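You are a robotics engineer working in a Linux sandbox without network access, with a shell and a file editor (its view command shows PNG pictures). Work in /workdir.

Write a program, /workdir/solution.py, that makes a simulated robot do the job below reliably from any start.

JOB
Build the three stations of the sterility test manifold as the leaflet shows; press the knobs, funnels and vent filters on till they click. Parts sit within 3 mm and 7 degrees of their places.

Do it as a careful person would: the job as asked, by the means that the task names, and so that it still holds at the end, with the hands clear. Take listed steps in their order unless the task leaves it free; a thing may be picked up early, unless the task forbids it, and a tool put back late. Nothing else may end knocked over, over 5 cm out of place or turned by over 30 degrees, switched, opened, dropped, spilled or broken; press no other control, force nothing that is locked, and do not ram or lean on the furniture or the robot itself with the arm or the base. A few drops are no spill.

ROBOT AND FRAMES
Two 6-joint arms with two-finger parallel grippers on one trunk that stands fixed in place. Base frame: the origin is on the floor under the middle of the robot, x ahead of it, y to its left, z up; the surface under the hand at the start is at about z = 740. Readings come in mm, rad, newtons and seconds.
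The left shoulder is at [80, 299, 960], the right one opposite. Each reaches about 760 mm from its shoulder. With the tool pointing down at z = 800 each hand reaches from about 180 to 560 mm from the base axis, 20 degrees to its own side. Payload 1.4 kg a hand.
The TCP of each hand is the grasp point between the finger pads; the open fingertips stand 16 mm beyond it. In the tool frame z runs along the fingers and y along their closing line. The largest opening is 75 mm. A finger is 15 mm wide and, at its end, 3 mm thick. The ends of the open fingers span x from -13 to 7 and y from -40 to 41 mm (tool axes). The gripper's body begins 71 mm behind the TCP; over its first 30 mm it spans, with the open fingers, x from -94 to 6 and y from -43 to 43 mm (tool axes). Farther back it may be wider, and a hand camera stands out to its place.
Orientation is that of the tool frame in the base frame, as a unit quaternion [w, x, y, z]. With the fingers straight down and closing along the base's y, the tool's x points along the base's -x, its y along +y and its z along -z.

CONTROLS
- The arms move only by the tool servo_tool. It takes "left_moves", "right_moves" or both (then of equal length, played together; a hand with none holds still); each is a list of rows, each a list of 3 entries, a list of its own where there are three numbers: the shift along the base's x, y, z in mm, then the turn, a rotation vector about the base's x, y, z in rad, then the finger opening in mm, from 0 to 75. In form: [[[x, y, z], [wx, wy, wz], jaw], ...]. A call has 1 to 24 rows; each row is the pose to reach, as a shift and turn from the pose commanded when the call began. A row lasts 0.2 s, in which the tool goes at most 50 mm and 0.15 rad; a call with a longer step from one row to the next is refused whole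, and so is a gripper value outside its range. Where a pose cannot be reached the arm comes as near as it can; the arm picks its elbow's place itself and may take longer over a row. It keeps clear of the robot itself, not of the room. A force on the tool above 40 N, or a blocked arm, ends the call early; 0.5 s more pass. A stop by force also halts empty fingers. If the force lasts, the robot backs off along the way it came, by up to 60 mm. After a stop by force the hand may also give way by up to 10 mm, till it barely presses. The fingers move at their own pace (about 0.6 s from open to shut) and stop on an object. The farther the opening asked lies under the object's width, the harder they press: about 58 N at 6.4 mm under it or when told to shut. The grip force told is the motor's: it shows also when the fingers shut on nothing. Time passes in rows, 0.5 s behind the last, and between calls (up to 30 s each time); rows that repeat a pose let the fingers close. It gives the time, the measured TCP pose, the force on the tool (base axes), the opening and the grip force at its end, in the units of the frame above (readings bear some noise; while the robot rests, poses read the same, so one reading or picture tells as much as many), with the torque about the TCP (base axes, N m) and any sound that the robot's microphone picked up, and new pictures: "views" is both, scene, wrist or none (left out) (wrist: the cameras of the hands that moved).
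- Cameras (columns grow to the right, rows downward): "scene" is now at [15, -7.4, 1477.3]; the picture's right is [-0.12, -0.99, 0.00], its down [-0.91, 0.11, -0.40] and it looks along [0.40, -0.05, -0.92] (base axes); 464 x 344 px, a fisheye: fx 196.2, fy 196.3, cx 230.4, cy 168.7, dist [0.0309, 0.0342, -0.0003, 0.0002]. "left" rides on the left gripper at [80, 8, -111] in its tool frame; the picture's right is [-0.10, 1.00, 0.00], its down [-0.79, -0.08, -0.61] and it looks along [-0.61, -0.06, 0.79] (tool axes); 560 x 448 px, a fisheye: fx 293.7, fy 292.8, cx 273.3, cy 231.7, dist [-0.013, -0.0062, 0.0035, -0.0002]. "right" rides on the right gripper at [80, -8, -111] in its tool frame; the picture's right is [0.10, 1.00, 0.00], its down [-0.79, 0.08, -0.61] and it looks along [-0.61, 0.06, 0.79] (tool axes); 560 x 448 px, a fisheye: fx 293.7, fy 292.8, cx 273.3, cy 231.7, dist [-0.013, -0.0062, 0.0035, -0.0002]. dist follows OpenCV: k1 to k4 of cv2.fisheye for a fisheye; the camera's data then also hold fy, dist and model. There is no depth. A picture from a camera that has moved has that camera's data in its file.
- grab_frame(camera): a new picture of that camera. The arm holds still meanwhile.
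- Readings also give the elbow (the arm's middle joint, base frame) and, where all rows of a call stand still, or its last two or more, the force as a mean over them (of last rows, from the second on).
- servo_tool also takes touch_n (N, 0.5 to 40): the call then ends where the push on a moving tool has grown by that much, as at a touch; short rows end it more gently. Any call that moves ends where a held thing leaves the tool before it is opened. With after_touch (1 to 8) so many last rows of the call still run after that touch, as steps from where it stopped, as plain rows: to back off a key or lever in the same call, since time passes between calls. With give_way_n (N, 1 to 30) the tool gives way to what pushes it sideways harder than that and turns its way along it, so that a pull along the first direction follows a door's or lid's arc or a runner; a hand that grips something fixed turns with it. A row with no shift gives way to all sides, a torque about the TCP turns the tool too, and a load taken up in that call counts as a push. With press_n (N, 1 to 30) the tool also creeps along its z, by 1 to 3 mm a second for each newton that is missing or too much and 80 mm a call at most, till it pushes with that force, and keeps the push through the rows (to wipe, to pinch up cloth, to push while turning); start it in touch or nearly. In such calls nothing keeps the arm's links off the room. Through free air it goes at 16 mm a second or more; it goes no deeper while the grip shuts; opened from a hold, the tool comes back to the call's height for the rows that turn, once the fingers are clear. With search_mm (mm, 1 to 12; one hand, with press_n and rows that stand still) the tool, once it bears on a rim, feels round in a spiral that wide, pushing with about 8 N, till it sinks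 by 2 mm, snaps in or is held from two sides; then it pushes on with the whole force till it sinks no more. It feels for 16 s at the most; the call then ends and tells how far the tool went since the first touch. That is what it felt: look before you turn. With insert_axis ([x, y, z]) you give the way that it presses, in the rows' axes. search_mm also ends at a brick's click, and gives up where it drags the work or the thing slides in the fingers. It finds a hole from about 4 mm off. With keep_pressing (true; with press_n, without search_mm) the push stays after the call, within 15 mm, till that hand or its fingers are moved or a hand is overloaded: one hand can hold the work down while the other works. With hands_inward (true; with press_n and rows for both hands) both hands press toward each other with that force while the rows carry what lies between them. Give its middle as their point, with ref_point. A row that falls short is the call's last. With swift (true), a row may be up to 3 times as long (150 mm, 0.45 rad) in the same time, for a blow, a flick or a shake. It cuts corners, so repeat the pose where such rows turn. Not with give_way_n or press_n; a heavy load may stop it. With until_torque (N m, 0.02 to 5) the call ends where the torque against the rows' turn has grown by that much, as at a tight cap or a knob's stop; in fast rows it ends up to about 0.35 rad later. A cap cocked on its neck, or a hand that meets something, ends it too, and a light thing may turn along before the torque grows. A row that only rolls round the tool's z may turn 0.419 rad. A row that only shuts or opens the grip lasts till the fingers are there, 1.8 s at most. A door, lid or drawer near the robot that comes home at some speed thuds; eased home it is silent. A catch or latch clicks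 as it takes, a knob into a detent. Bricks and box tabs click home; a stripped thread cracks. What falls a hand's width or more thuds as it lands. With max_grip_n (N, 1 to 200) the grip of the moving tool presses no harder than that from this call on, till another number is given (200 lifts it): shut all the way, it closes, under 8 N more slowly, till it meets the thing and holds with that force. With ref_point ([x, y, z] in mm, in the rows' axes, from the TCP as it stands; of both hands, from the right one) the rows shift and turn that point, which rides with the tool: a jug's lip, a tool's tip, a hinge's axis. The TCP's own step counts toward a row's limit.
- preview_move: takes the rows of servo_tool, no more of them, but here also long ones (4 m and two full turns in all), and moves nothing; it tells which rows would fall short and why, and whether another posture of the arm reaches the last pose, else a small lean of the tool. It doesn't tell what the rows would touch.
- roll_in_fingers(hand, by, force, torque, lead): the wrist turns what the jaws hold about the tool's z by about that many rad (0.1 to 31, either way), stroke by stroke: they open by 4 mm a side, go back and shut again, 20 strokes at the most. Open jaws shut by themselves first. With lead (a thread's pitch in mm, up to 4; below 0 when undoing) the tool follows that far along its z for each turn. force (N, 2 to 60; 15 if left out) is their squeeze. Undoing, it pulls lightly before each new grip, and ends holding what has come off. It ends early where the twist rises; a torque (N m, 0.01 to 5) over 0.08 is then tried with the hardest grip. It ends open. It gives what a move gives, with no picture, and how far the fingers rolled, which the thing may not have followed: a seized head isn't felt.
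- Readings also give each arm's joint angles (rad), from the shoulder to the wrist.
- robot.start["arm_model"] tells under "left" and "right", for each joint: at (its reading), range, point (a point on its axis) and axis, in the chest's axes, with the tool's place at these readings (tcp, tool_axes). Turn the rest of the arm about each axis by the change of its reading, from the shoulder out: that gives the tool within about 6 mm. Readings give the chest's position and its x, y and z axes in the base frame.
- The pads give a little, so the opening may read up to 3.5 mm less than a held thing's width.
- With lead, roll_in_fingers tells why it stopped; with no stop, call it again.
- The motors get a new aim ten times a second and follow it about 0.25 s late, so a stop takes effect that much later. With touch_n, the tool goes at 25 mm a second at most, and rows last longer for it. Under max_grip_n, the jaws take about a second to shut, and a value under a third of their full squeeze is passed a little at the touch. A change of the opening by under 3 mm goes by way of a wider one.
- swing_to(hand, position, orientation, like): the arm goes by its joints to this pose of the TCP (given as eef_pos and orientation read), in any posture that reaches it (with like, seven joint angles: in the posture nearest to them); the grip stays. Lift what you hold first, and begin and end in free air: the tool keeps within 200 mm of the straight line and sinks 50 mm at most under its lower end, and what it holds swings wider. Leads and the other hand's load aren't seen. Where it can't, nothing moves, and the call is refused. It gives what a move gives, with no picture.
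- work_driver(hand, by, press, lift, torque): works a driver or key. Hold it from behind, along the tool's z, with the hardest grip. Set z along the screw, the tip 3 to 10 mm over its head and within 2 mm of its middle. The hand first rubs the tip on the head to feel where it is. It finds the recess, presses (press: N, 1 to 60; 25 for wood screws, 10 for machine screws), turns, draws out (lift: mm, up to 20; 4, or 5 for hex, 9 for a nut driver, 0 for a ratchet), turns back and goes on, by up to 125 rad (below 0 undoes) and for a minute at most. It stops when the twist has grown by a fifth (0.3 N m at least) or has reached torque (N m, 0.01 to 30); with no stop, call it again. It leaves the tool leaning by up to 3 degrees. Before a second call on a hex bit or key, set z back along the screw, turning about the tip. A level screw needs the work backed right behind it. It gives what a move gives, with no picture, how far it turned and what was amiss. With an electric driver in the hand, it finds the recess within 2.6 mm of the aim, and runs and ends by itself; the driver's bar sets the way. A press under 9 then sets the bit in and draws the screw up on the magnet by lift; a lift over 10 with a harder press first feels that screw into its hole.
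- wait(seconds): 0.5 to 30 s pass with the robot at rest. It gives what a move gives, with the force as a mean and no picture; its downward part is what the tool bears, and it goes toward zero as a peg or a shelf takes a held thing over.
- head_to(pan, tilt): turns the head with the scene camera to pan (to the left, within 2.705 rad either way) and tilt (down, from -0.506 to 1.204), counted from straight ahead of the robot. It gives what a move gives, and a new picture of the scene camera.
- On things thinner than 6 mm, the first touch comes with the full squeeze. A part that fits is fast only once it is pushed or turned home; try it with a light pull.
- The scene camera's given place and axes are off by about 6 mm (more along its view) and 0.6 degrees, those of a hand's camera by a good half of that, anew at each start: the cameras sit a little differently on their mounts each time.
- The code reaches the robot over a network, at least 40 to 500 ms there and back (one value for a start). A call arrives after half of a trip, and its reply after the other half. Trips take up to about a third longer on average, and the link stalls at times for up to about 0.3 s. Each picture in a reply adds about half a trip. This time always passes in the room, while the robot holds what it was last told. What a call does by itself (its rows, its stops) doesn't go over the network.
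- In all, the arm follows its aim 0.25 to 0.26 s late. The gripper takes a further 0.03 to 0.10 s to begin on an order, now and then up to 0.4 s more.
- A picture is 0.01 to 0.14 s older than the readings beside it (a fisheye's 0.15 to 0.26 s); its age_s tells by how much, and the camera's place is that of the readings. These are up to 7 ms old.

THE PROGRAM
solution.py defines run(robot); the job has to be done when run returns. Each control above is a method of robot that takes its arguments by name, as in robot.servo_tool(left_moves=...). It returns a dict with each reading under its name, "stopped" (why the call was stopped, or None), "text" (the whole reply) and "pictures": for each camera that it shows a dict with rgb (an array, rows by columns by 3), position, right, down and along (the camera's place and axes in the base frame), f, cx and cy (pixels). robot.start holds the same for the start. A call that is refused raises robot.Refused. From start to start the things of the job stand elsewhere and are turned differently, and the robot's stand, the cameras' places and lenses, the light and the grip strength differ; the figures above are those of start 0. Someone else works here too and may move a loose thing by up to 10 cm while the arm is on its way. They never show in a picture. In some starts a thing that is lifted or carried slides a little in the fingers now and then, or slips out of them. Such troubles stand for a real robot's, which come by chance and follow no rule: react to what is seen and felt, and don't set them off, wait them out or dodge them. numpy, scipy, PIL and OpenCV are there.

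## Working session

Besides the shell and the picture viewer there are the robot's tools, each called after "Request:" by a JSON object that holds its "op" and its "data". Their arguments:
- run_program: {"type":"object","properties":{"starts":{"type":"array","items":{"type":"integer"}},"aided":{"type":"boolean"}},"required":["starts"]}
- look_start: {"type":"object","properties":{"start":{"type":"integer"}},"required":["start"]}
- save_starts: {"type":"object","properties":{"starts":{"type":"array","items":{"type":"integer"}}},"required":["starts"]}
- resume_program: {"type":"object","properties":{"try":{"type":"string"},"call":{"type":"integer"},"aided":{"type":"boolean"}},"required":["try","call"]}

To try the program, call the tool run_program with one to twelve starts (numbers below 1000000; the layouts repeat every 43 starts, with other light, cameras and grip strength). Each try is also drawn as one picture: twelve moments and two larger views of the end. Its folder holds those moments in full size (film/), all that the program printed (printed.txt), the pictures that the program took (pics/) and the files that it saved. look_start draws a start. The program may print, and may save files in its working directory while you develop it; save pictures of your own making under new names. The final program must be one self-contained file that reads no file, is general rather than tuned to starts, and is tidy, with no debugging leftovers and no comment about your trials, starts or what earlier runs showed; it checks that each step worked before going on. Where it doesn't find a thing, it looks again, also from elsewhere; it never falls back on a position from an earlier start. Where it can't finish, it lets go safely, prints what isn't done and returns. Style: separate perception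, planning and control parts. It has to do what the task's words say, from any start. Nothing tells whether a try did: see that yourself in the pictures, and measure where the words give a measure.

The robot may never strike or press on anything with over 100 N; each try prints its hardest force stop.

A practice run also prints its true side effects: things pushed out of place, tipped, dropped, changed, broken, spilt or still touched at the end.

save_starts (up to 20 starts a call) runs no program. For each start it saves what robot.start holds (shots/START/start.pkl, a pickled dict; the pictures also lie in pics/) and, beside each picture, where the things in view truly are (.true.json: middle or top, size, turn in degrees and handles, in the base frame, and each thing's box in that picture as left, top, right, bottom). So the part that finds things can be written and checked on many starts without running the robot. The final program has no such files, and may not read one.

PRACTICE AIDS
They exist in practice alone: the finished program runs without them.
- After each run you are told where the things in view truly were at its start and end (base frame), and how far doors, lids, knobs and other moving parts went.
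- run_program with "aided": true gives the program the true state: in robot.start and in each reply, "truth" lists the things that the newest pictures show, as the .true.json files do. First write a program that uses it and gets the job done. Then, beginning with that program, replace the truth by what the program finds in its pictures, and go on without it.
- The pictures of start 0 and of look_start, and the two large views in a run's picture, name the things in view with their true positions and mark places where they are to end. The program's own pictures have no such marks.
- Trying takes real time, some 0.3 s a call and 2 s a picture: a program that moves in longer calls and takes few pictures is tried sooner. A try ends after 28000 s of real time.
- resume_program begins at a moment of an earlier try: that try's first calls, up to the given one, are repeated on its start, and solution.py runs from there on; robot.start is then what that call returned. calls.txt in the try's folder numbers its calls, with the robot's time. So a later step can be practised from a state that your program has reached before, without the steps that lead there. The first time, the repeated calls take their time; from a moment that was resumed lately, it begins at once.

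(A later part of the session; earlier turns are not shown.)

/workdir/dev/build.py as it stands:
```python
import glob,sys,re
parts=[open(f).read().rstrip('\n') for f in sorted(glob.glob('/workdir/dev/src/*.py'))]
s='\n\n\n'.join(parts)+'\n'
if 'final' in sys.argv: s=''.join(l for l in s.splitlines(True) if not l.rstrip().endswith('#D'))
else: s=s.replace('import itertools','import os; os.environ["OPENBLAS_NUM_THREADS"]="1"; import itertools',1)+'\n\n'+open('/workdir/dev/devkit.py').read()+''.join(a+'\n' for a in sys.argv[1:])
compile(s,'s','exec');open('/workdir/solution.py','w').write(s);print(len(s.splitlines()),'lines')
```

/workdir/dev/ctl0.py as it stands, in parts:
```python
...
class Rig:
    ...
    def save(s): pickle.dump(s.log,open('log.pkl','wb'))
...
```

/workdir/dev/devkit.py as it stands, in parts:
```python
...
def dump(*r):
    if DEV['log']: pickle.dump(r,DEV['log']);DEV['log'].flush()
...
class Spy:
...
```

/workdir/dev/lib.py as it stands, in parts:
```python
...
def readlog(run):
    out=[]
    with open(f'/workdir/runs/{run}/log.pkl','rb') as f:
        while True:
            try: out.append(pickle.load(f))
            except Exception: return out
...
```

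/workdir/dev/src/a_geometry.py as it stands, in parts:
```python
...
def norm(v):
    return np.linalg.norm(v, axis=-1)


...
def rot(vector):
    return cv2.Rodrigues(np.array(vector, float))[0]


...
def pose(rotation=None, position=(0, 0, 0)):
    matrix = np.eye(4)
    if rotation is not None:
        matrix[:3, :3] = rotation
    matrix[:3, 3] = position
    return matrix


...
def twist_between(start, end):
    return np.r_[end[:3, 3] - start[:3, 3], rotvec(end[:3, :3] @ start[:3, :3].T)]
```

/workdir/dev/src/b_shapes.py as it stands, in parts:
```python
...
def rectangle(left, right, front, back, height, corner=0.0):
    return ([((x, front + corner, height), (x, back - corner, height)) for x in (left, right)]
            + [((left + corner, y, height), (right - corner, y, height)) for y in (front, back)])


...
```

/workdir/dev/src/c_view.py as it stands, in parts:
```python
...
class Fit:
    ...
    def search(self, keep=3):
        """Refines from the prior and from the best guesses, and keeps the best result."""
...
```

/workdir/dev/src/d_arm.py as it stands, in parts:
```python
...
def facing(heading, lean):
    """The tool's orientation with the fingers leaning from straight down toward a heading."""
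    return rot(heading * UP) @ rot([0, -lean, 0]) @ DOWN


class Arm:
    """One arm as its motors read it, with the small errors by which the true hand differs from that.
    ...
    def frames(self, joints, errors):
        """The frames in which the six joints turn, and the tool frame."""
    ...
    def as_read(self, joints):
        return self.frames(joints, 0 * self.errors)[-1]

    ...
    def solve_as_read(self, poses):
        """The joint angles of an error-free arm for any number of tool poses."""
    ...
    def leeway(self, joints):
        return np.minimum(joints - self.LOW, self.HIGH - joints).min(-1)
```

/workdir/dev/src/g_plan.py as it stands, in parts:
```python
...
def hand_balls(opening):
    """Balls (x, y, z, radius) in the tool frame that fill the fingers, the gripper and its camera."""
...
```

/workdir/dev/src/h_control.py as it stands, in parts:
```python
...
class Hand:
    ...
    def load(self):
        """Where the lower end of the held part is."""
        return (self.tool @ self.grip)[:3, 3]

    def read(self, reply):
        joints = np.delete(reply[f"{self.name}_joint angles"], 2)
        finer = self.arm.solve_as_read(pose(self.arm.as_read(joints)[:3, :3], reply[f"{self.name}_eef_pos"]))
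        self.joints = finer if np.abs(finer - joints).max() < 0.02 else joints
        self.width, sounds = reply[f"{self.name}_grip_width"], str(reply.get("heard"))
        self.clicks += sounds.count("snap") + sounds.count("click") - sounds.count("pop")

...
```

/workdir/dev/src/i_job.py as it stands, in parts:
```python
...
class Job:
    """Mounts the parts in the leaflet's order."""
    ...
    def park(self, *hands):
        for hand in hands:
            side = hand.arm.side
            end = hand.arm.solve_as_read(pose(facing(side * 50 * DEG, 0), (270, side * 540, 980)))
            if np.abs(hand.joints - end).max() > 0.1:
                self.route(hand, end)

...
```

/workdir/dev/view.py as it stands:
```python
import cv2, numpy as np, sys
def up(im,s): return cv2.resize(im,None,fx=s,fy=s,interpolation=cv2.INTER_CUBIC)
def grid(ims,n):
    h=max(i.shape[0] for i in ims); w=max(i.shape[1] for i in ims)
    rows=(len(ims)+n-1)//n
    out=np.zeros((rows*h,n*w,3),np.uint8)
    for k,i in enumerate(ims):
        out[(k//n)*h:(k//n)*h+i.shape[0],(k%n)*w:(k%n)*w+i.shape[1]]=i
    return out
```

Request:
{"op": "run_program", "data": {"starts": [1,6,7,21,22,3,8,15]}}

```text
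start 1: the program ran to its end; ended at 898 s after 537 calls; force stops 0; side effects: none; picture: runs/016_start1/film.png
truly, at the start (base frame, mm): filter manifold middle [507.0, -50.0, 766.0], turned 90.0 degrees; filter base middle [593.0, 359.0, 758.0], turned -171.0 degrees; membrane disc middle [290.0, 228.0, 747.0], turned 148.0 degrees; funnel lid middle [322.0, -178.0, 752.0], turned 78.0 degrees; filter base middle [449.0, 125.0, 764.0], turned -175.0 degrees; membrane disc middle [512.0, 409.0, 747.0], turned -164.0 degrees; funnel lid middle [296.0, -61.0, 752.0], turned -84.0 degrees; filter base middle [384.0, 400.0, 757.0], turned 65.0 degrees; membrane disc middle [416.0, 261.0, 753.0], turned 88.0 degrees; funnel lid middle [291.0, -386.0, 752.0], turned 174.0 degrees; valve knob middle [280.0, 103.0, 755.0], turned -39.0 degrees; filter funnel middle [635.0, -443.0, 774.0], turned 123.0 degrees; vent filter middle [304.0, -300.0, 752.0], turned -21.0 degrees; valve knob middle [335.0, 29.0, 755.0], turned 111.0 degrees; filter funnel middle [494.0, -344.0, 780.0], turned 28.0 degrees; vent filter middle [450.0, -265.0, 758.0], turned 35.0 degrees
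truly, at the end (base frame, mm): filter manifold middle [507.0, -50.0, 766.0], turned 90.0 degrees; filter base middle [497.0, -135.0, 791.0], turned 110.0 degrees; membrane disc middle [498.0, -134.0, 811.0], turned 102.0 degrees; funnel lid middle [498.0, -50.0, 875.0], turned 39.0 degrees; filter base middle [498.0, 35.0, 791.0], turned -176.0 degrees; membrane disc middle [498.0, -51.0, 811.0], turned 139.0 degrees; funnel lid middle [497.0, -134.0, 875.0], turned -100.0 degrees; filter base middle [498.0, -50.0, 791.0], turned -49.0 degrees; membrane disc middle [498.0, 35.0, 811.0], turned 48.0 degrees; funnel lid middle [498.0, 35.0, 875.0], turned 167.0 degrees; valve knob middle [555.0, -50.0, 787.0], turned -70.0 degrees; filter funnel middle [498.0, 35.0, 835.0], turned -172.0 degrees; vent filter middle [497.0, -134.0, 891.0], turned 19.0 degrees; valve knob middle [555.0, -135.0, 787.0], turned 72.0 degrees; filter funnel middle [498.0, -50.0, 835.0], turned 68.0 degrees; vent filter middle [498.0, 35.0, 891.0], turned 68.0 degrees

start 6: the program ran to its end; ended at 1798 s after 590 calls; force stops 0; side effects: none; picture: runs/016_start6/film.png
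truly, at the start (base frame, mm): filter manifold middle [417.0, -56.0, 766.0], turned -82.0 degrees; filter base middle [509.0, 354.0, 758.0], turned 117.0 degrees; membrane disc middle [261.0, 363.0, 750.0], turned 96.0 degrees; funnel lid middle [317.0, -251.0, 759.0], turned 122.0 degrees; filter base middle [464.0, 259.0, 765.0], turned -77.0 degrees; membrane disc middle [492.0, 122.0, 751.0], turned 114.0 degrees; funnel lid middle [408.0, -374.0, 758.0], turned 1.0 degrees; filter base middle [382.0, 379.0, 757.0], turned 164.0 degrees; membrane disc middle [285.0, -24.0, 747.0], turned 19.0 degrees; funnel lid middle [417.0, -509.0, 752.0], turned 132.0 degrees; valve knob middle [558.0, 247.0, 755.0], turned -125.0 degrees; filter funnel middle [196.0, -290.0, 774.0], turned -138.0 degrees; vent filter middle [201.0, -394.0, 752.0], turned -97.0 degrees; valve knob middle [196.0, 150.0, 755.0], turned 169.0 degrees; filter funnel middle [209.0, -470.0, 774.0], turned -15.0 degrees; vent filter middle [267.0, -166.0, 752.0], turned -177.0 degrees
truly, at the end (base frame, mm): filter manifold middle [417.0, -56.0, 766.0], turned -82.0 degrees; filter base middle [509.0, 354.0, 758.0], turned 117.0 degrees; membrane disc middle [261.0, 363.0, 750.0], turned 96.0 degrees; funnel lid middle [317.0, -251.0, 759.0], turned 122.0 degrees; filter base middle [464.0, 259.0, 765.0], turned -77.0 degrees; membrane disc middle [492.0, 122.0, 751.0], turned 114.0 degrees; funnel lid middle [408.0, -374.0, 758.0], turned 1.0 degrees; filter base middle [382.0, 379.0, 757.0], turned 164.0 degrees; membrane disc middle [285.0, -24.0, 747.0], turned 19.0 degrees; funnel lid middle [417.0, -509.0, 752.0], turned 132.0 degrees; valve knob middle [358.0, 21.0, 787.0], turned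 178.0 degrees; filter funnel middle [196.0, -290.0, 774.0], turned -138.0 degrees; vent filter middle [201.0, -394.0, 752.0], turned -97.0 degrees; valve knob middle [196.0, 150.0, 755.0], turned 169.0 degrees; filter funnel middle [209.0, -470.0, 774.0], turned -15.0 degrees; vent filter middle [267.0, -166.0, 752.0], turned -177.0 degrees
things have moved round the valve knob
things have moved round the valve knob
the right arm stopped: out of reach
the right arm stopped: out of reach
things have moved round the valve knob
the right arm stopped: out of reach
the right arm stopped: out of reach
things have moved round the valve knob
things have moved round the valve knob
things have moved round the valve knob
the right arm stopped: out of reach
things have moved round the valve knob
things have moved round the valve knob
not done: the valve knob of station 2
not done: the filter base of station 1
not done: the filter base of station 2
not done: the filter base of station 3
not done: the membrane disc of station 1
not done: the membrane disc of station 2
not done: the membrane disc of station 3
not done: the filter funnel of station 1
not done: the filter funnel of station 2
not done: the filter funnel of station 3
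not done: the funnel lid of station 1
not done: the funnel lid of station 2
not done: the funnel lid of station 3
not done: the vent filter of station 1
not done: the vent filter of station 2
not done: the vent filter of station 3

start 7: the program ran to its end; ended at 855 s after 577 calls; force stops 0; side effects: none; picture: runs/016_start7/film.png
truly, at the start (base frame, mm): filter manifold middle [459.0, -87.0, 766.0], turned 36.0 degrees; filter base middle [700.0, 311.0, 758.0], turned 75.0 degrees; membrane disc middle [361.0, 372.0, 747.0], turned -148.0 degrees; funnel lid middle [478.0, -256.0, 758.0], turned -8.0 degrees; filter base middle [524.0, 257.0, 764.0], turned -112.0 degrees; membrane disc middle [481.0, 139.0, 753.0], turned 16.0 degrees; funnel lid middle [505.0, -409.0, 758.0], turned -77.0 degrees; filter base middle [620.0, 91.0, 765.0], turned 13.0 degrees; membrane disc middle [379.0, 266.0, 752.0], turned 25.0 degrees; funnel lid middle [494.0, -552.0, 752.0], turned 137.0 degrees; valve knob middle [659.0, 221.0, 755.0], turned -29.0 degrees; filter funnel middle [355.0, -452.0, 777.0], turned 74.0 degrees; vent filter middle [691.0, -494.0, 752.0], turned 42.0 degrees; valve knob middle [344.0, 93.0, 755.0], turned -168.0 degrees; filter funnel middle [646.0, -275.0, 778.0], turned 178.0 degrees; vent filter middle [612.0, -604.0, 752.0], turned 77.0 degrees
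truly, at the end (base frame, mm): filter manifold middle [459.0, -87.0, 766.0], turned 36.0 degrees; filter base middle [521.0, -29.0, 791.0], turned 35.0 degrees; membrane disc middle [452.0, -79.0, 811.0], turned -171.0 degrees; funnel lid middle [521.0, -29.0, 875.0], turned -31.0 degrees; filter base middle [384.0, -130.0, 791.0], turned -160.0 degrees; membrane disc middle [384.0, -129.0, 811.0], turned -16.0 degrees; funnel lid middle [385.0, -130.0, 875.0], turned -29.0 degrees; filter base middle [453.0, -79.0, 791.0], turned -11.0 degrees; membrane disc middle [520.0, -29.0, 811.0], turned 64.0 degrees; funnel lid middle [453.0, -78.0, 875.0], turned -167.0 degrees; valve knob middle [556.0, -76.0, 787.0], turned -69.0 degrees; filter funnel middle [384.0, -130.0, 835.0], turned 130.0 degrees; vent filter middle [521.0, -29.0, 891.0], turned 91.0 degrees; valve knob middle [419.0, -176.0, 787.0], turned 161.0 degrees; filter funnel middle [521.0, -29.0, 835.0], turned -173.0 degrees; vent filter middle [453.0, -78.0, 891.0], turned 133.0 degrees

start 21: the program ran to its end; ended at 970 s after 572 calls; force stops 0; side effects: none; picture: runs/016_start21/film.png
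truly, at the start (base frame, mm): filter manifold middle [481.0, 55.0, 766.0], turned -87.0 degrees; filter base middle [319.0, 112.0, 758.0], turned 86.0 degrees; membrane disc middle [449.0, 537.0, 747.0], turned 143.0 degrees; funnel lid middle [458.0, -175.0, 758.0], turned -52.0 degrees; filter base middle [353.0, 399.0, 764.0], turned -85.0 degrees; membrane disc middle [449.0, 234.0, 753.0], turned 63.0 degrees; funnel lid middle [453.0, -292.0, 758.0], turned -94.0 degrees; filter base middle [621.0, 514.0, 758.0], turned -56.0 degrees; membrane disc middle [742.0, 398.0, 747.0], turned 63.0 degrees; funnel lid middle [353.0, -227.0, 759.0], turned -175.0 degrees; valve knob middle [294.0, 391.0, 755.0], turned 82.0 degrees; filter funnel middle [591.0, -139.0, 779.0], turned 28.0 degrees; vent filter middle [590.0, 84.0, 752.0], turned -94.0 degrees; valve knob middle [290.0, 500.0, 755.0], turned -131.0 degrees; filter funnel middle [354.0, -65.0, 774.0], turned -4.0 degrees; vent filter middle [334.0, 18.0, 752.0], turned 162.0 degrees
truly, at the end (base frame, mm): filter manifold middle [481.0, 55.0, 766.0], turned -87.0 degrees; filter base middle [492.0, 56.0, 791.0], turned 92.0 degrees; funnel lid middle [492.0, 56.0, 875.0], turned -29.0 degrees; filter base middle [487.0, 141.0, 791.0], turned -125.0 degrees; funnel lid middle [496.0, -30.0, 875.0], turned -62.0 degrees; filter base middle [496.0, -29.0, 791.0], turned -119.0 degrees; funnel lid middle [488.0, 141.0, 875.0], turned -143.0 degrees; valve knob middle [438.0, -32.0, 787.0], turned 18.0 degrees; filter funnel middle [492.0, 56.0, 835.0], turned 67.0 degrees; vent filter middle [496.0, -30.0, 891.0], turned -78.0 degrees; filter funnel middle [487.0, 141.0, 835.0], turned 28.0 degrees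; vent filter middle [488.0, 141.0, 891.0], turned -150.0 degrees; valve knob middle [434.0, 53.0, 787.0], turned -24.0 degrees; filter funnel middle [496.0, -29.0, 835.0], turned 98.0 degrees; vent filter middle [492.0, 56.0, 891.0], turned -155.0 degrees; filter base board middle [460.0, 330.0, 753.0], turned -90.0 degrees
things have moved round the filter funnel

start 22: the program ran to its end; ended at 1103 s after 621 calls; force stops 0; side effects: none; picture: runs/016_start22/film.png
truly, at the start (base frame, mm): filter manifold middle [548.0, 12.0, 766.0], turned -88.0 degrees; filter base middle [529.0, 463.0, 758.0], turned 130.0 degrees; membrane disc middle [618.0, 330.0, 753.0], turned -177.0 degrees; funnel lid middle [422.0, -79.0, 752.0], turned 173.0 degrees; filter base middle [348.0, 410.0, 758.0], turned 50.0 degrees; membrane disc middle [553.0, 267.0, 753.0], turned 159.0 degrees; funnel lid middle [368.0, -242.0, 756.0], turned 169.0 degrees; filter base middle [416.0, 40.0, 758.0], turned -127.0 degrees; membrane disc middle [359.0, 228.0, 747.0], turned -139.0 degrees; funnel lid middle [348.0, -346.0, 752.0], turned 135.0 degrees; valve knob middle [533.0, 200.0, 761.0], turned -18.0 degrees; filter funnel middle [685.0, -261.0, 774.0], turned -89.0 degrees; vent filter middle [523.0, -272.0, 758.0], turned 34.0 degrees; valve knob middle [725.0, 314.0, 755.0], turned 156.0 degrees; filter funnel middle [671.0, -423.0, 774.0], turned -104.0 degrees; vent filter middle [476.0, -465.0, 752.0], turned 42.0 degrees
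truly, at the end (base frame, mm): filter manifold middle [548.0, 12.0, 766.0], turned -88.0 degrees; filter base middle [555.0, 98.0, 791.0], turned 82.0 degrees; funnel lid middle [555.0, 98.0, 875.0], turned -164.0 degrees; filter base middle [558.0, 12.0, 791.0], turned 10.0 degrees; funnel lid middle [558.0, 13.0, 875.0], turned -127.0 degrees; filter base middle [561.0, -73.0, 791.0], turned -149.0 degrees; funnel lid middle [561.0, -73.0, 875.0], turned 167.0 degrees; valve knob middle [497.0, 95.0, 787.0], turned 26.0 degrees; filter funnel middle [558.0, 12.0, 835.0], turned -50.0 degrees; vent filter middle [561.0, -73.0, 891.0], turned 50.0 degrees; valve knob middle [503.0, -75.0, 787.0], turned 116.0 degrees; filter funnel middle [561.0, -73.0, 835.0], turned -72.0 degrees; vent filter middle [555.0, 98.0, 891.0], turned 58.0 degrees; valve knob middle [500.0, 10.0, 787.0], turned 84.0 degrees; filter funnel middle [555.0, 98.0, 835.0], turned 65.0 degrees; vent filter middle [558.0, 13.0, 891.0], turned -169.0 degrees
things have moved round the valve knob

start 3: the program ran to its end; ended at 1816 s after 613 calls; force stops 0; side effects: none; picture: runs/016_start3/film.png
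truly, at the start (base frame, mm): filter manifold middle [397.0, -51.0, 766.0], turned -81.0 degrees; filter base middle [215.0, 410.0, 758.0], turned 123.0 degrees; membrane disc middle [188.0, 293.0, 747.0], turned -49.0 degrees; funnel lid middle [279.0, -372.0, 758.0], turned 62.0 degrees; filter base middle [401.0, 222.0, 764.0], turned -16.0 degrees; membrane disc middle [273.0, 90.0, 747.0], turned 95.0 degrees; funnel lid middle [360.0, -330.0, 758.0], turned -90.0 degrees; filter base middle [431.0, 400.0, 758.0], turned -118.0 degrees; membrane disc middle [195.0, -26.0, 747.0], turned -137.0 degrees; funnel lid middle [323.0, -532.0, 752.0], turned 131.0 degrees; valve knob middle [259.0, 276.0, 761.0], turned 41.0 degrees; filter funnel middle [267.0, -144.0, 774.0], turned -177.0 degrees; vent filter middle [263.0, 6.0, 752.0], turned -19.0 degrees; valve knob middle [195.0, 199.0, 755.0], turned -71.0 degrees; filter funnel middle [500.0, -325.0, 778.0], turned -113.0 degrees; vent filter middle [463.0, -495.0, 752.0], turned 60.0 degrees
truly, at the end (base frame, mm): filter manifold middle [397.0, -51.0, 766.0], turned -81.0 degrees; filter base middle [215.0, 410.0, 758.0], turned 123.0 degrees; membrane disc middle [188.0, 293.0, 747.0], turned -49.0 degrees; funnel lid middle [279.0, -372.0, 758.0], turned 62.0 degrees; filter base middle [401.0, 222.0, 764.0], turned -16.0 degrees; membrane disc middle [273.0, 90.0, 747.0], turned 95.0 degrees; funnel lid middle [360.0, -330.0, 758.0], turned -90.0 degrees; filter base middle [431.0, 400.0, 758.0], turned -118.0 degrees; membrane disc middle [195.0, -26.0, 747.0], turned -137.0 degrees; funnel lid middle [323.0, -532.0, 752.0], turned 131.0 degrees; filter funnel middle [267.0, -144.0, 774.0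], turned -177.0 degrees; vent filter middle [263.0, 6.0, 752.0], turned -19.0 degrees; valve knob middle [195.0, 199.0, 755.0], turned -71.0 degrees; filter funnel middle [500.0, -325.0, 778.0], turned -113.0 degrees; vent filter middle [463.0, -495.0, 752.0], turned 60.0 degrees; filter funnel middle [369.0, -417.0, 780.0], turned 58.0 degrees
the right arm stopped: out of reach
the right arm stopped: out of reach
the right arm stopped: out of reach
the right arm stopped: out of reach
the right arm stopped: out of reach
the right arm stopped: out of reach
the right arm stopped: out of reach
the right arm stopped: out of reach
the right arm stopped: out of reach
the right arm stopped: out of reach
things have moved round the valve knob
the right arm stopped: out of reach
the right arm stopped: out of reach
the right arm stopped: out of reach
the right arm stopped: out of reach
the left arm stopped: out of reach
the left arm stopped: out of reach
the left arm stopped: out of reach
things have moved round the valve knob
the left arm stopped: out of reach
things have moved round the valve knob
things have moved round the valve knob
not done: the valve knob of station 2
not done: the filter base of station 1
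not done: the filter base of station 2
not done: the filter base of station 3
not done: the membrane disc of station 1
not done: the membrane disc of station 2
not done: the membrane disc of station 3
not done: the filter funnel of station 1
not done: the filter funnel of station 2
not done: the filter funnel of station 3
not done: the funnel lid of station 1
not done: the funnel lid of station 2
not done: the funnel lid of station 3
not done: the vent filter of station 1
not done: the vent filter of station 2
not done: the vent filter of station 3

start 8: the program ran to its end; ended at 1300 s after 693 calls; force stops 0; side effects: none; picture: runs/016_start8/film.png
truly, at the start (base frame, mm): filter manifold middle [305.0, 10.0, 766.0], turned 18.0 degrees; filter base middle [494.0, 407.0, 758.0], turned 172.0 degrees; membrane disc middle [252.0, 268.0, 753.0], turned 26.0 degrees; funnel lid middle [309.0, -259.0, 759.0], turned -150.0 degrees; filter base middle [414.0, 282.0, 765.0], turned -55.0 degrees; membrane disc middle [307.0, 465.0, 747.0], turned 43.0 degrees; funnel lid middle [196.0, -218.0, 752.0], turned -97.0 degrees; filter base middle [497.0, 7.0, 758.0], turned 174.0 degrees; membrane disc middle [331.0, 285.0, 753.0], turned 21.0 degrees; funnel lid middle [405.0, -312.0, 758.0], turned 60.0 degrees; valve knob middle [392.0, 142.0, 755.0], turned -60.0 degrees; filter funnel middle [474.0, -200.0, 780.0], turned -63.0 degrees; vent filter middle [446.0, -418.0, 751.0], turned -5.0 degrees; valve knob middle [501.0, 114.0, 755.0], turned -43.0 degrees; filter funnel middle [203.0, -307.0, 774.0], turned -56.0 degrees; valve knob middle [509.0, 304.0, 755.0], turned -88.0 degrees
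truly, at the end (base frame, mm): filter manifold middle [305.0, 10.0, 766.0], turned 18.0 degrees; filter base middle [383.0, 47.0, 791.0], turned 102.0 degrees; membrane disc middle [383.0, 47.0, 811.0], turned -39.0 degrees; funnel lid middle [302.0, 21.0, 875.0], turned -125.0 degrees; filter base middle [302.0, 20.0, 791.0], turned -109.0 degrees; funnel lid middle [384.0, 46.0, 875.0], turned -144.0 degrees; funnel lid middle [221.0, -6.0, 875.0], turned 116.0 degrees; filter funnel middle [302.0, 20.0, 835.0], turned -22.0 degrees; vent filter middle [384.0, 46.0, 891.0], turned 173.0 degrees; filter funnel middle [383.0, 47.0, 835.0], turned -156.0 degrees; vent filter middle [221.0, -6.0, 891.0], turned 137.0 degrees; valve knob middle [239.0, -62.0, 787.0], turned -152.0 degrees; filter funnel middle [221.0, -6.0, 835.0], turned 108.0 degrees; vent filter middle [302.0, 21.0, 891.0], turned 9.0 degrees; filter base board middle [360.0, 280.0, 753.0], turned -90.0 degrees; filter funnel board middle [360.0, -280.0, 747.0], turned -90.0 degrees
the fingers do not get round the filter funnel
the fingers do not get round the filter funnel
things have moved round the filter funnel
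the filter funnel does not go into its seat
the filter funnel does not go into its seat
the fingers do not get round the funnel lid
the fingers do not get round the funnel lid

start 15: the program ran to its end; ended at 1014 s after 433 calls; force stops 0; side effects: none; picture: runs/016_start15/film.png
truly, at the start (base frame, mm): filter manifold middle [260.0, -41.0, 766.0], turned -101.0 degrees; filter base middle [328.0, 181.0, 764.0], turned -110.0 degrees; membrane disc middle [342.0, 275.0, 753.0], turned 31.0 degrees; funnel lid middle [446.0, -523.0, 752.0], turned -30.0 degrees; filter base middle [498.0, 239.0, 758.0], turned -96.0 degrees; membrane disc middle [488.0, 14.0, 747.0], turned -53.0 degrees; funnel lid middle [189.0, -381.0, 752.0], turned 101.0 degrees; filter base middle [217.0, 135.0, 757.0], turned 22.0 degrees; membrane disc middle [450.0, -67.0, 747.0], turned -23.0 degrees; funnel lid middle [360.0, -415.0, 758.0], turned -90.0 degrees; valve knob middle [405.0, 89.0, 755.0], turned -34.0 degrees; filter funnel middle [294.0, -542.0, 774.0], turned 27.0 degrees; vent filter middle [392.0, 5.0, 752.0], turned -165.0 degrees; valve knob middle [192.0, 303.0, 755.0], turned -73.0 degrees; filter funnel middle [452.0, -263.0, 780.0], turned 76.0 degrees; vent filter middle [190.0, -254.0, 752.0], turned 31.0 degrees
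truly, at the end (base frame, mm): filter manifold middle [260.0, -41.0, 766.0], turned -101.0 degrees; filter base middle [285.0, 40.0, 791.0], turned -150.0 degrees; membrane disc middle [342.0, 275.0, 753.0], turned 31.0 degrees; funnel lid middle [446.0, -523.0, 752.0], turned -30.0 degrees; filter base middle [270.0, -44.0, 791.0], turned -160.0 degrees; membrane disc middle [488.0, 14.0, 747.0], turned -53.0 degrees; funnel lid middle [189.0, -381.0, 752.0], turned 101.0 degrees; filter base middle [217.0, 135.0, 757.0], turned 22.0 degrees; membrane disc middle [450.0, -67.0, 747.0], turned -23.0 degrees; funnel lid middle [360.0, -415.0, 758.0], turned -90.0 degrees; filter funnel middle [294.0, -542.0, 774.0], turned 27.0 degrees; vent filter middle [392.0, 5.0, 752.0], turned -165.0 degrees; valve knob middle [197.0, -116.0, 787.0], turned -42.0 degrees; filter funnel middle [452.0, -263.0, 780.0], turned 76.0 degrees; vent filter middle [190.0, -254.0, 752.0], turned 31.0 degrees; valve knob middle [213.0, -33.0, 787.0], turned 58.0 degrees
the right arm stopped: out of reach
the right arm stopped: out of reach
the right arm stopped: out of reach
the right arm stopped: out of reach
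the right arm stopped: out of reach
the right arm stopped: out of reach
the right arm stopped: out of reach
the right arm stopped: out of reach
the right arm stopped: out of reach
the right arm stopped: out of reach
the right arm stopped: out of reach
the right arm stopped: out of reach
the right arm stopped: out of reach
the right arm stopped: out of reach
the right arm stopped: out of reach
the right arm stopped: out of reach
not done: the filter base of station 3
not done: the membrane disc of station 1
not done: the membrane disc of station 2
not done: the membrane disc of station 3
not done: the filter funnel of station 1
not done: the filter funnel of station 2
not done: the filter funnel of station 3
not done: the funnel lid of station 1
not done: the funnel lid of station 2
not done: the funnel lid of station 3
not done: the vent filter of station 1
not done: the vent filter of station 2
not done: the vent filter of station 3
```

```bash
cd /workdir/dev; for s in 15 3 6; do echo == $s; grep -B2 "EXTRA.*reach" ../runs/016_start$s/dbg.txt | grep -v '^--' | sed 's/  */ /g' | cut -c1-420 | head -5; done; cat ../runs/016_start{3,6,15}/dbg.txt | grep "EXTRA.*reach" | sed 's/.*EXTRA//; s/[0-9.]\+/N/g' | sort | uniq -c | cut -c1-400
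```

```text
== 15
[162 311s] found filter base ['[210. 133. 761.] t46 s0.62 e6.2', '[332. 85. 763.] t51 s0.47 e2.8']
[162 311s] replan filter base 4.3 right [209.76 150.46 744.08] [ 1.18 0.75 1.66 0.35 1.38 -0.17]
[163 314s] EXTRA {'right hand out of reach, approached as far as the arm can': "row 3 (row 3: the arm would meet the robot's body; short by 4.0 mm and 0.035 rad)"}
[164 316s] SETBACK the right arm stopped: out of reach
[164 316s] ===== fetch filter base 4.3 right [209.76 150.46 744.08] [ 1.18 0.75 1.66 0.35 1.38 -0.17]
== 3
[56 138s] CHECK valve knob home True clicked 1
[56 138s] ===== fetch valve knob 1.3 right [191.05 99.49 740.26] [1.18 0.88 1.38 0.91 1.52 0.78]
[59 151s] EXTRA {'right hand out of reach, approached as far as the arm can': "row 3 (row 3: the arm would meet the robot's body; short by 8.0 mm and 0.0 rad)"}
[60 152s] SETBACK the right arm stopped: out of reach
[60 152s] ===== fetch valve knob 1.9 right [191.05 99.49 740.26] [1.18 0.88 1.38 0.91 1.52 0.78]
== 6
[122 334s] found valve knob ['[194. 152. 763.] t1 s0.62 e6.7', '[196. 73. 763.] t1 s0.61 e5.9']
[122 334s] ===== fetch valve knob 2.2 right [196.5 72.77 740.54] [1.15 0.9 1.36 0.96 1.5 0.58]
[123 369s] EXTRA {'right hand out of reach, approached as far as the arm can': "row 21 (row 21: the arm would meet the robot's body; short by 10.0 mm and 0.0 rad)"}
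[124 370s] SETBACK the right arm stopped: out of reach
[124 370s] ===== fetch valve knob 2.1 right [196.5 72.77 740.54] [1.15 0.9 1.36 0.96 1.5 0.58]
      4  {'left hand out of reach, approached as far as the arm can': "row N (row N: the arm would meet the robot's body; short by N mm and N rad)"}
     35  {'right hand out of reach, approached as far as the arm can': "row N (row N: the arm would meet the robot's body; short by N mm and N rad)"}
```

```bash
cd /workdir/dev; cat > r1.py <<'EOF'
exec(open('lib.py').read())
import re
for run in sorted(glob.glob('/workdir/runs/016*')):
    run=os.path.basename(run);L=readlog(run);J={};seen=set()
    for r in L:
        if r[0]=='move': mv=r
        if r[0]=='call' and r[2]=='servo_tool':
            for k,v in r[4].items():
                if 'out of reach' in k:
                    n=int(re.findall(r'\d+',v)[0]);a=Arm(mv[1]);j=mv[4][n-1];F=a.frames(j,a.errors);o='left' if mv[1]=='right' else 'right'
                    key=tuple((j*5).round())
                    if key not in seen: print(run[-2:],r[1],mv[1][0],mv[5],j,'wrist',F[4][:3,3].round(),'tcp',F[-1][:3,3].round(),v.split('short by')[1][:8],np.round(r[4][o+'_joint angles'][:2],1))
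                    seen.add(key)
EOF
python3 r1.py | sed 's/  */ /g'
```

```text
15 163 r route [ 1.13 0.64 1.54 0.58 1.35 -0.07] wrist [ 248. 98. 1010.] tcp [227. 129. 842.] 4.0 mm [-0.9 0.4]
15 166 r route [ 1.17 0.67 1.6 0.49 1.37 -0.18] wrist [233. 102. 987.] tcp [218. 132. 818.] 9.0 mm [-0.9 0.4]
15 176 r slide [ 1.19 0.75 1.46 0.64 1.44 -0.17] wrist [227. 122. 983.] tcp [216. 133. 812.] 7.0 mm [-0.9 0.4]
15 179 r route [ 1.2 0.87 1.2 0.91 1.46 -0.18] wrist [233. 145. 991.] tcp [218. 133. 820.] 5.0 mm [-0.9 0.4]
15 320 r slide [ 1.18 0.9 1.17 0.93 1.41 -0.19] wrist [243. 145. 985.] tcp [218. 134. 815.] 16.0 mm [-0.9 0.3]
15 343 r route [ 1.19 0.9 1.21 0.88 1.43 -0.2 ] wrist [239. 145. 977.] tcp [218. 134. 807.] 3.0 mm [-0.9 0.3]
15 412 r route [ 1.18 0.8 1.35 0.76 1.4 -0.19] wrist [236. 129. 990.] tcp [217. 133. 819.] 7.0 mm [-0.8 0.3]
15 415 r route [ 1.17 0.69 1.56 0.53 1.37 -0.18] wrist [233. 107. 988.] tcp [217. 133. 818.] 4.0 mm [-0.8 0.3]
15 425 r slide [ 1.2 0.98 1.07 1.02 1.45 -0.2 ] wrist [237. 157. 976.] tcp [216. 133. 807.] 11.0 mm [-0.8 0.3]
t3 59 r route [-0.72 0.38 1.41 1.35 1.56 0.06] wrist [ 338. -545. 1135.] tcp [ 307. -512. 969.] 8.0 mm [-0.8 0.4]
t3 61 r route [1.14 0.78 1.29 1.1 1.52 0.76] wrist [ 246. 107. 1007.] tcp [195. 89. 844.] 9.0 mm [-0.8 0.4]
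t3 63 r route [1.18 0.81 1.32 1.04 1.52 0.78] wrist [232. 114. 989.] tcp [181. 95. 825.] 10.0 mm [-0.8 0.4]
t3 128 r route [ 0.44 0.04 2.15 1.1 1.63 -0.68] wrist [ 289. -192. 1056.] tcp [ 252. -251. 899.] 4.0 mm [-0.9 0.3]
t3 131 r route [1.16 0.76 1.38 1.03 1.51 0.96] wrist [236. 102. 997.] tcp [182. 93. 834.] 9.0 mm [-0.9 0.3]
t3 136 r find_aim [1.05 0.81 1.36 1.07 1.24 1.19] wrist [280. 80. 981.] tcp [185. 101. 839.] 5.0 mm [-0.9 0.3]
t3 202 r route [ 0.32 0.01 2.21 1.06 1.65 -0.8 ] wrist [ 291. -224. 1050.] tcp [ 254. -283. 892.] 15.0 mm [-0.9 0.3]
t3 235 r route [0.48 0.32 1.96 0.6 1.54 0.04] wrist [ 367. -139. 1024.] tcp [ 363. -134. 852.] 15.0 mm [-0.9 0.3]Traceback (most recent call last):
  File "/workdir/dev/r1.py", line 10, in <module>
    n=int(re.findall(r'\d+',v)[0]);a=Arm(mv[1]);j=mv[4][n-1];F=a.frames(j,a.errors);o='left' if mv[1]=='right' else 'right'
                                                  ~~~~~^^^^^
IndexError: list index out of range
```

View /workdir/runs/016_start15/film.png

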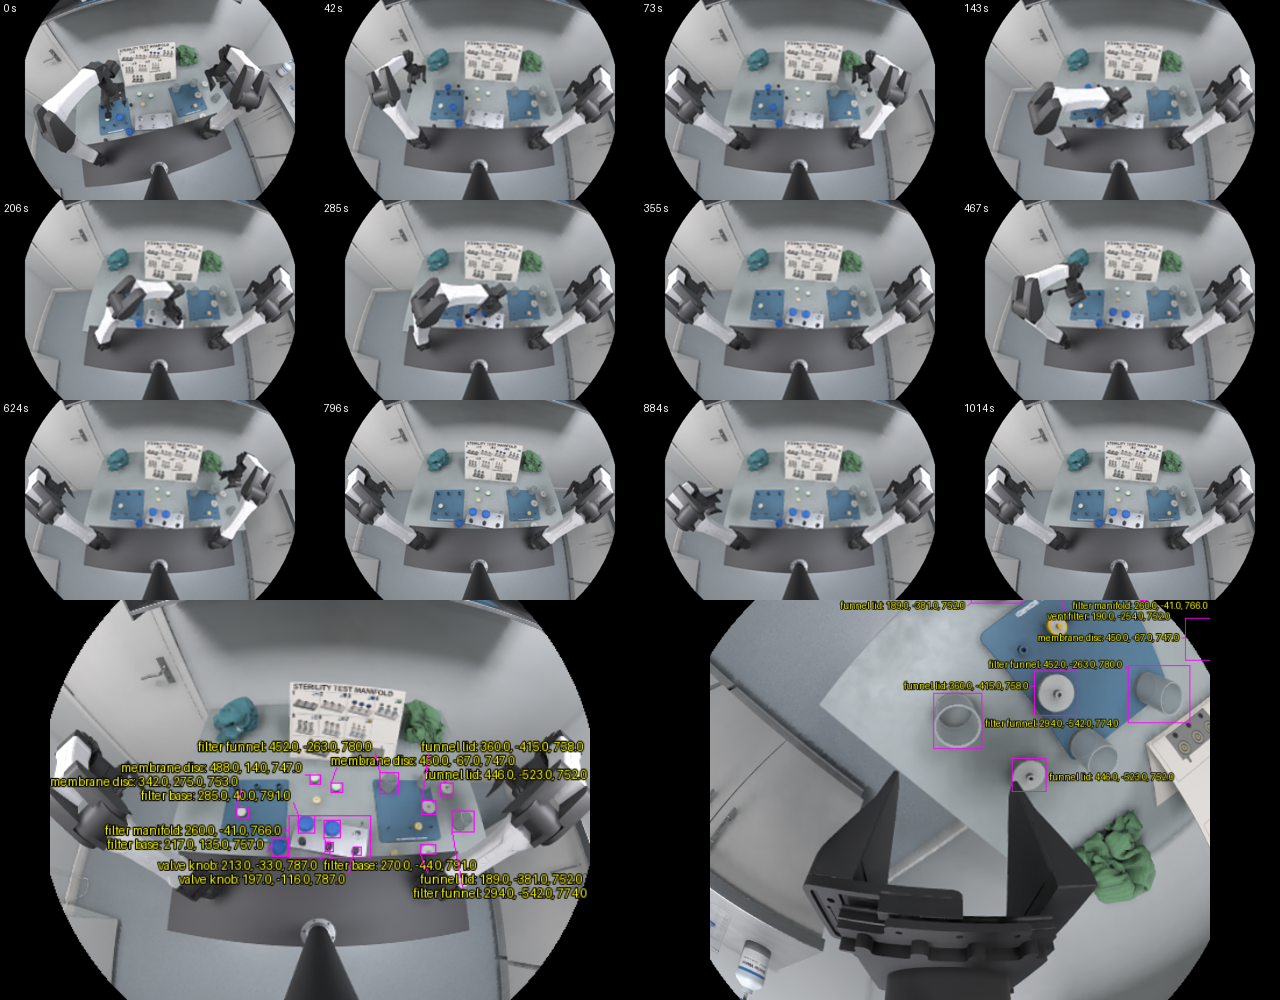

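```bash
cd /workdir/dev; cat > r1.py <<'EOF'
exec(open('lib.py').read())
import re
for run in sorted(glob.glob('/workdir/runs/016*')):
    run=os.path.basename(run);L=readlog(run);J={};seen=set();top=0
    for r,mv in zip(L,L[1:]):
        if r[0]=='call' and r[2]=='servo_tool':
            ks=[k for k in r[4] if 'out of reach' in k]
            if not ks: top=max(top,max(j[0] for j in mv[4]))
            for k in ks:
                    v=r[4][k];n=int(re.findall(r'\d+',v)[0]);a=Arm(mv[1]);j=mv[4][n-1];F=a.frames(j,a.errors)
                    key=tuple((j*3).round())
                    if key not in seen: print(run[-2:],r[1],mv[1][0],j,'end',np.delete(r[4][mv[1]+'_joint angles'],2)[:3],v.split('short by')[1][:8])
                    seen.add(key)
    print(run,'top ok',round(top,3))
EOF
python3 r1.py | sed 's/  */ /g'
```

```text
016_start1 top ok 1.165
15 163 r [ 1.17 0.69 1.62 0.45 1.38 -0.18] end [1.16 0.69 1.6 ] 4.0 mm 
15 176 r [ 1.19 0.77 1.46 0.64 1.43 -0.17] end [1.18 0.77 1.43] 7.0 mm 
15 179 r [ 1.21 0.89 1.21 0.91 1.47 -0.18] end [1.2 0.87 1.21] 5.0 mm 
15 248 r [ 1.16 0.65 1.67 0.4 1.36 -0.17] end [1.16 0.64 1.67] 3.0 mm 
15 330 r [ 1.17 0.73 1.59 0.47 1.4 -0.05] end [1.16 0.7 1.58] 11.0 mm
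15 340 r [ 1.2 0.96 1.15 0.92 1.43 -0.2 ] end [1.19 0.94 1.13] 14.0 mm
15 415 r [ 1.17 0.7 1.57 0.53 1.38 -0.17] end [1.17 0.7 1.55] 4.0 mm 
016_start15 top ok 1.204
016_start21 top ok 1.097
016_start22 top ok 1.07
t3 59 r [1.18 0.81 1.32 1.04 1.52 0.78] end [1.18 0.79 1.31] 8.0 mm 
t3 128 r [1.12 0.85 1.22 1.17 1.4 0.85] end [1.11 0.83 1.24] 4.0 mm 
t3 131 r [1.21 0.71 1.53 0.88 1.62 1.09] end [1.2 0.7 1.51] 9.0 mm 
t3 136 r [1.06 0.85 1.38 1.06 1.26 1.2 ] end [1.06 0.83 1.38] 5.0 mm 
t3 202 r [ 1.07 0.31 2.17 0.21 1.33 -0.4 ] end [1.07 0.27 2.15] 15.0 mm
t3 235 r [ 1.29 1.04 0.92 0.95 1.47 -0.22] end [1.28 1.02 0.9 ] 15.0 mm
t3 275 r [ 1.26 0.85 1.18 0.73 1.39 -0.22] end [1.23 0.84 1.19] 13.0 mm
t3 278 r [ 1.24 0.78 1.42 0.47 1.29 -0.34] end [1.24 0.8 1.39] 3.0 mm 
t3 341 r [ 1.25 0.8 1.26 0.7 1.42 -0.23] end [1.23 0.79 1.26] 8.0 mm 
t3 353 l [ 0.73 -0.11 2.59 0.61 1.53 -0.63] end [ 0.72 -0.13 2.57] 7.0 mm 
t3 420 l [ 0.56 -0.31 2.74 0.53 1.3 -0.92] end [ 0.55 -0.36 2.68] 17.0 mm
016_start3 top ok 1.284
t6 123 r [1.15 0.83 1.3 1.09 1.5 0.58] end [1.14 0.8 1.28] 10.0 mm
t6 128 r [1.16 0.85 1.31 1.08 1.51 0.59] end [1.16 0.85 1.3 ] 4.0 mm 
t6 282 r [1.22 0.97 1.01 1.09 1.53 0.8 ] end [1.22 0.95 0.99] 8.0 mm 
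016_start6 top ok 1.238
016_start7 top ok 1.052
016_start8 top ok 1.154
```

```bash
cd /workdir/dev; cat > probe.txt <<'EOF'
def run(robot):
    job=Job(Spy(robot));job.park(*job.hands.values());rng=np.random.default_rng(1);out=[];t0=time.time()
    while time.time()-t0<500 and len(out)<900:
        hand=job.hands['left' if len(out)%4==0 else 'right'];arm=hand.arm
        T=pose(rot(np.r_[rng.normal(size=2)*0.45,0])@facing(rng.uniform(-2,2),0),arm.links[0]*[1,1,0]+(rng.uniform(100,620),0,rng.uniform(750,1000)))
        j=arm.solve_as_read(T)
        if arm.leeway(j)<0.03: continue
        start=arm.as_read(hand.aim);js=[np.r_[0,j[1:]]*k+hand.aim*(1-k) for k in (.25,.5,.75)]+[np.r_[a,j[1:]] for a in np.linspace(0,1.6,21)]
        rows=[[t[:3].tolist(),t[3:].tolist(),50.] for t in (twist_between(start,arm.as_read(q)) for q in js)]
        try: r=robot.preview_move(**{hand.name+'_moves':rows})
        except robot.Refused as e: r=str(e)
        out.append((hand.name,js,r))
    pickle.dump(out,open('probe.pkl','wb'));print(len(out))
EOF
python3 build.py "$(cat probe.txt)"
```

```text
1770 lines
```

Request:
{"op": "run_program", "data": {"starts": [3], "aided": true}}

```text
start 3: the program ran to its end; ended at 158 s after 824 calls; force stops 0; side effects: none; picture: runs/017_start3/film.png
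truly, at the start (base frame, mm): filter manifold middle [397.0, -51.0, 766.0], turned -81.0 degrees; filter base middle [215.0, 410.0, 758.0], turned 123.0 degrees; membrane disc middle [188.0, 293.0, 747.0], turned -49.0 degrees; funnel lid middle [279.0, -372.0, 758.0], turned 62.0 degrees; filter base middle [401.0, 222.0, 764.0], turned -16.0 degrees; membrane disc middle [273.0, 90.0, 747.0], turned 95.0 degrees; funnel lid middle [360.0, -330.0, 758.0], turned -90.0 degrees; filter base middle [431.0, 400.0, 758.0], turned -118.0 degrees; membrane disc middle [195.0, -26.0, 747.0], turned -137.0 degrees; funnel lid middle [323.0, -532.0, 752.0], turned 131.0 degrees; valve knob middle [259.0, 276.0, 761.0], turned 41.0 degrees; filter funnel middle [267.0, -144.0, 774.0], turned -177.0 degrees; vent filter middle [263.0, 6.0, 752.0], turned -19.0 degrees; valve knob middle [195.0, 199.0, 755.0], turned -71.0 degrees; filter funnel middle [500.0, -325.0, 778.0], turned -113.0 degrees; vent filter middle [463.0, -495.0, 752.0], turned 60.0 degrees
truly, at the end (base frame, mm): filter manifold middle [397.0, -51.0, 766.0], turned -81.0 degrees; filter base middle [215.0, 410.0, 758.0], turned 123.0 degrees; membrane disc middle [188.0, 293.0, 747.0], turned -49.0 degrees; funnel lid middle [279.0, -372.0, 758.0], turned 62.0 degrees; filter base middle [401.0, 222.0, 764.0], turned -16.0 degrees; membrane disc middle [273.0, 90.0, 747.0], turned 95.0 degrees; funnel lid middle [360.0, -330.0, 758.0], turned -90.0 degrees; filter base middle [431.0, 400.0, 758.0], turned -118.0 degrees; membrane disc middle [195.0, -26.0, 747.0], turned -137.0 degrees; funnel lid middle [323.0, -532.0, 752.0], turned 131.0 degrees; valve knob middle [259.0, 276.0, 761.0], turned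 41.0 degrees; filter funnel middle [267.0, -144.0, 774.0], turned -177.0 degrees; vent filter middle [263.0, 6.0, 752.0], turned -19.0 degrees; valve knob middle [195.0, 199.0, 755.0], turned -71.0 degrees; filter funnel middle [500.0, -325.0, 778.0], turned -113.0 degrees; vent filter middle [463.0, -495.0, 752.0], turned 60.0 degrees
822
```

```bash
cd /workdir/dev; python3 build.py; python3 -c "
import pickle,glob
o=pickle.load(open(glob.glob('../runs/017*/probe.pkl')[0],'rb'))
for n,js,r in o[:2]: print(str(r)[:900])"
```

```text
1757 lines
{'stopped': None, 'text': "left hand would fall short: row 20, 21, 22, 23, 24 (row 20: the arm would meet the robot's body; short by 30.0 mm and 0.07 rad; no clear posture reaches the last pose from here)", 'left hand would fall short': "row 20, 21, 22, 23, 24 (row 20: the arm would meet the robot's body; short by 30.0 mm and 0.07 rad; no clear posture reaches the last pose from here)", 'truth': [{'name': 'filter manifold', 'centre': [397.0, -51.0, 766.0], 'size': [250.0, 134.0, 52.0], 'yaw': -81.0, 'tilt': 0, 'foot_top_z': [740.0, 792.0]}, {'name': 'filter base', 'centre': [215.0, 410.0, 758.0], 'size': [55.0, 55.0, 37.0], 'yaw': 123.0, 'tilt': 0, 'foot_top_z': [740.0, 777.0]}, {'name': 'membrane disc', 'centre': [188.0, 293.0, 747.0], 'size': [39.0, 39.0, 14.0], 'yaw': -49.0, 'tilt': 0, 'foot_top_z': [740.0, 754.0]}, {'name': 'funnel lid', 'centre': [279.0, -372.0, 758.0], 'size': [55.
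{'stopped': None, 'text': "right hand would fall short: row 13, 14, 15, 16, 17, 18, 19, 20, 21, 22, 23, 24 (row 13: the arm would meet the robot's body; short by 18.0 mm and 0.087 rad; no clear posture reaches the last pose from here)", 'right hand would fall short': "row 13, 14, 15, 16, 17, 18, 19, 20, 21, 22, 23, 24 (row 13: the arm would meet the robot's body; short by 18.0 mm and 0.087 rad; no clear posture reaches the last pose from here)", 'truth': [{'name': 'filter manifold', 'centre': [397.0, -51.0, 766.0], 'size': [250.0, 134.0, 52.0], 'yaw': -81.0, 'tilt': 0, 'foot_top_z': [740.0, 792.0]}, {'name': 'filter base', 'centre': [215.0, 410.0, 758.0], 'size': [55.0, 55.0, 37.0], 'yaw': 123.0, 'tilt': 0, 'foot_top_z': [740.0, 777.0]}, {'name': 'membrane disc', 'centre': [188.0, 293.0, 747.0], 'size': [39.0, 39.0, 14.0], 'yaw': -49.0, 'tilt': 0, 'foot_top_z': [740.0, 754.0]}, {'name': 
```

```bash
cd /workdir/dev; cat > r2.py <<'EOF'
exec(open('lib.py').read())
import re,collections
o=pickle.load(open(glob.glob('../runs/017*/probe.pkl')[0],'rb'));D=[];C=collections.Counter()
for n,js,r in o:
    t=r if isinstance(r,str) else r['text'];m=re.search(r'\(row (\d+): ([^;]*); short by ([\d.]+) mm and ([\d.]+)',t)
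    C[(m.group(2),int(m.group(1))>4) if m else t[:60]]+=1
    if m and int(m.group(1))>4 and 'body' in m.group(2):
        j=js[int(m.group(1))-1].copy();j[0]-=min(0.08,float(m.group(4)));D.append(np.r_[j,n=='left'])
print(C);D=np.array(D);np.save('/tmp/selfcol.npy',D)
im=np.full((420,1260,3),255,np.uint8);a=Arm('right')
for d in D:
    F=a.frames(d[:6],a.errors);r=norm((F[4][:3,3]-a.links[0])[:2]);c=(0,0,255) if d[6] else (255,0,0)
    for k,x in enumerate(((d[1]+.8)/2.4,r/620,(d[5]+2.1)/4.2)): cv2.circle(im,(int(420*k+400*x+10),int(410-d[0]*250)),2,c,-1)
for y in (.5,1,1.5): cv2.line(im,(0,int(410-y*250)),(1260,int(410-y*250)),(200,200,200))
for k in (420,840): cv2.line(im,(k,0),(k,420),0)
cv2.imwrite('../v/a.png',im)
EOF
rm ../v/a.png; python3 r2.py
```

```text
Counter({("the arm would meet the robot's body", True): 425, 'every row is in reach': 137, ('joint 6 at its end (1 is at the shoulder)', True): 121, ("the arm would meet the robot's body", False): 78, ('joint 4 at its end (1 is at the shoulder)', True): 27, ("the arm can't take that pose from this posture", True): 17, ('the arm would meet the other arm', True): 13, ('joint 4, 6 at its end (1 is at the shoulder)', True): 3, ('the arm is stretched', True): 1})
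```

View /workdir/v/a.png

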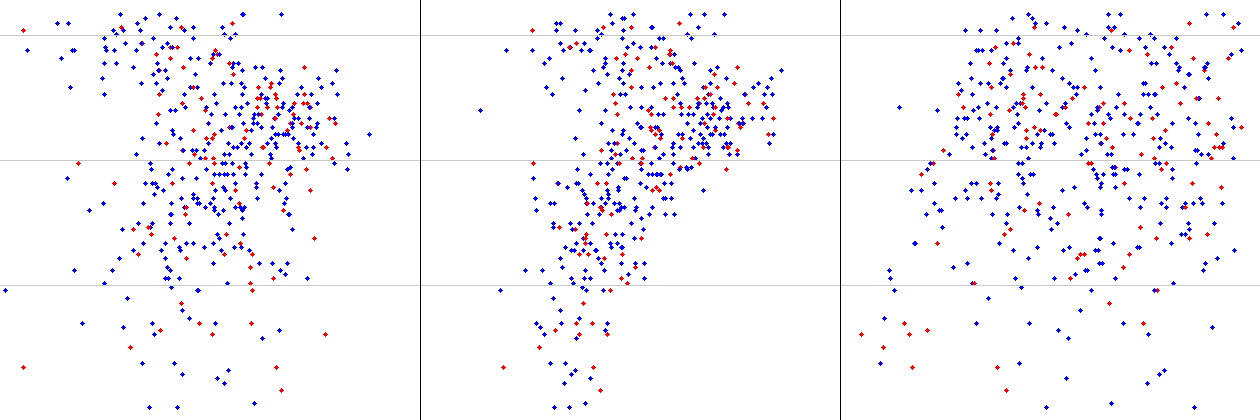

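```bash
cd /workdir/dev; cat > r3.py <<'EOF'
exec(open('lib.py').read())
D=np.load('/tmp/selfcol.npy');A=[Arm('right'),Arm('left')]
T=np.array([A[int(d[6])].as_read(d[:6]) for d in D]);B=hand_balls(50)
Cn=T[:,None,:3,3]+B[:,:3]@T[:,:3,:3].transpose(0,2,1)
def gap(xf,zt,zb):
    dx=Cn[...,0]-xf;dz=np.maximum(Cn[...,2]-zt,zb-Cn[...,2]);return np.where((dx>0)&(dz>0),np.hypot(dx,dz),np.maximum(dx,dz))-B[:,3]
R=[]
for xf in range(80,190,10):
  for zt in range(820,980,10):
    for zb in (0,760,800,830,860,880):
      if zb<zt: g=gap(xf,zt,zb).min(1);m=np.median(g);R.append(((np.abs(g-m)<6).mean(),xf,zt,zb,m))
R.sort(reverse=True);print(np.array(R[:6]))
g=gap(*R[0][1:4]);k=g.argmin(1);P=Cn[np.arange(len(D)),k];print(np.percentile(g.min(1),[1,5,10,25,50,75,90,95,99]))
im=np.full((450,1300,3),255,np.uint8)
for p,i,x in zip(P,k,g.min(1)):
    c=(0,0,255) if B[i,0]>60 else (0,160,0) if B[i,2]>-65 else (255,0,0)
    cv2.circle(im,(int(p[0]-B[i,3]+50),int(1150-p[2])),2,c,-1);cv2.circle(im,(int(850+p[1]),int(350-3*x)),2,c,-1)
for y in (0,20,40): cv2.line(im,(400,350-3*y),(1300,350-3*y),(200,200,200))
cv2.rectangle(im,(0,1150-R[0][2]),(50+R[0][1],1150-R[0][3]),0)
cv2.imwrite('../v/a.png',im)
EOF
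rm ../v/a.png; python3 r3.py
```

```text
[[  0.52 180.   870.   800.    -5.28]
 [  0.52 180.   860.   800.    -2.84]
 [  0.52 170.   860.   800.     4.87]
 [  0.51 170.   870.   800.     2.06]
 [  0.5  180.   880.   800.    -7.72]
 [  0.5  180.   870.   760.    -6.89]]
[-34.3  -21.29 -16.75 -11.    -5.28  -0.1   32.13  59.04  96.09]
```

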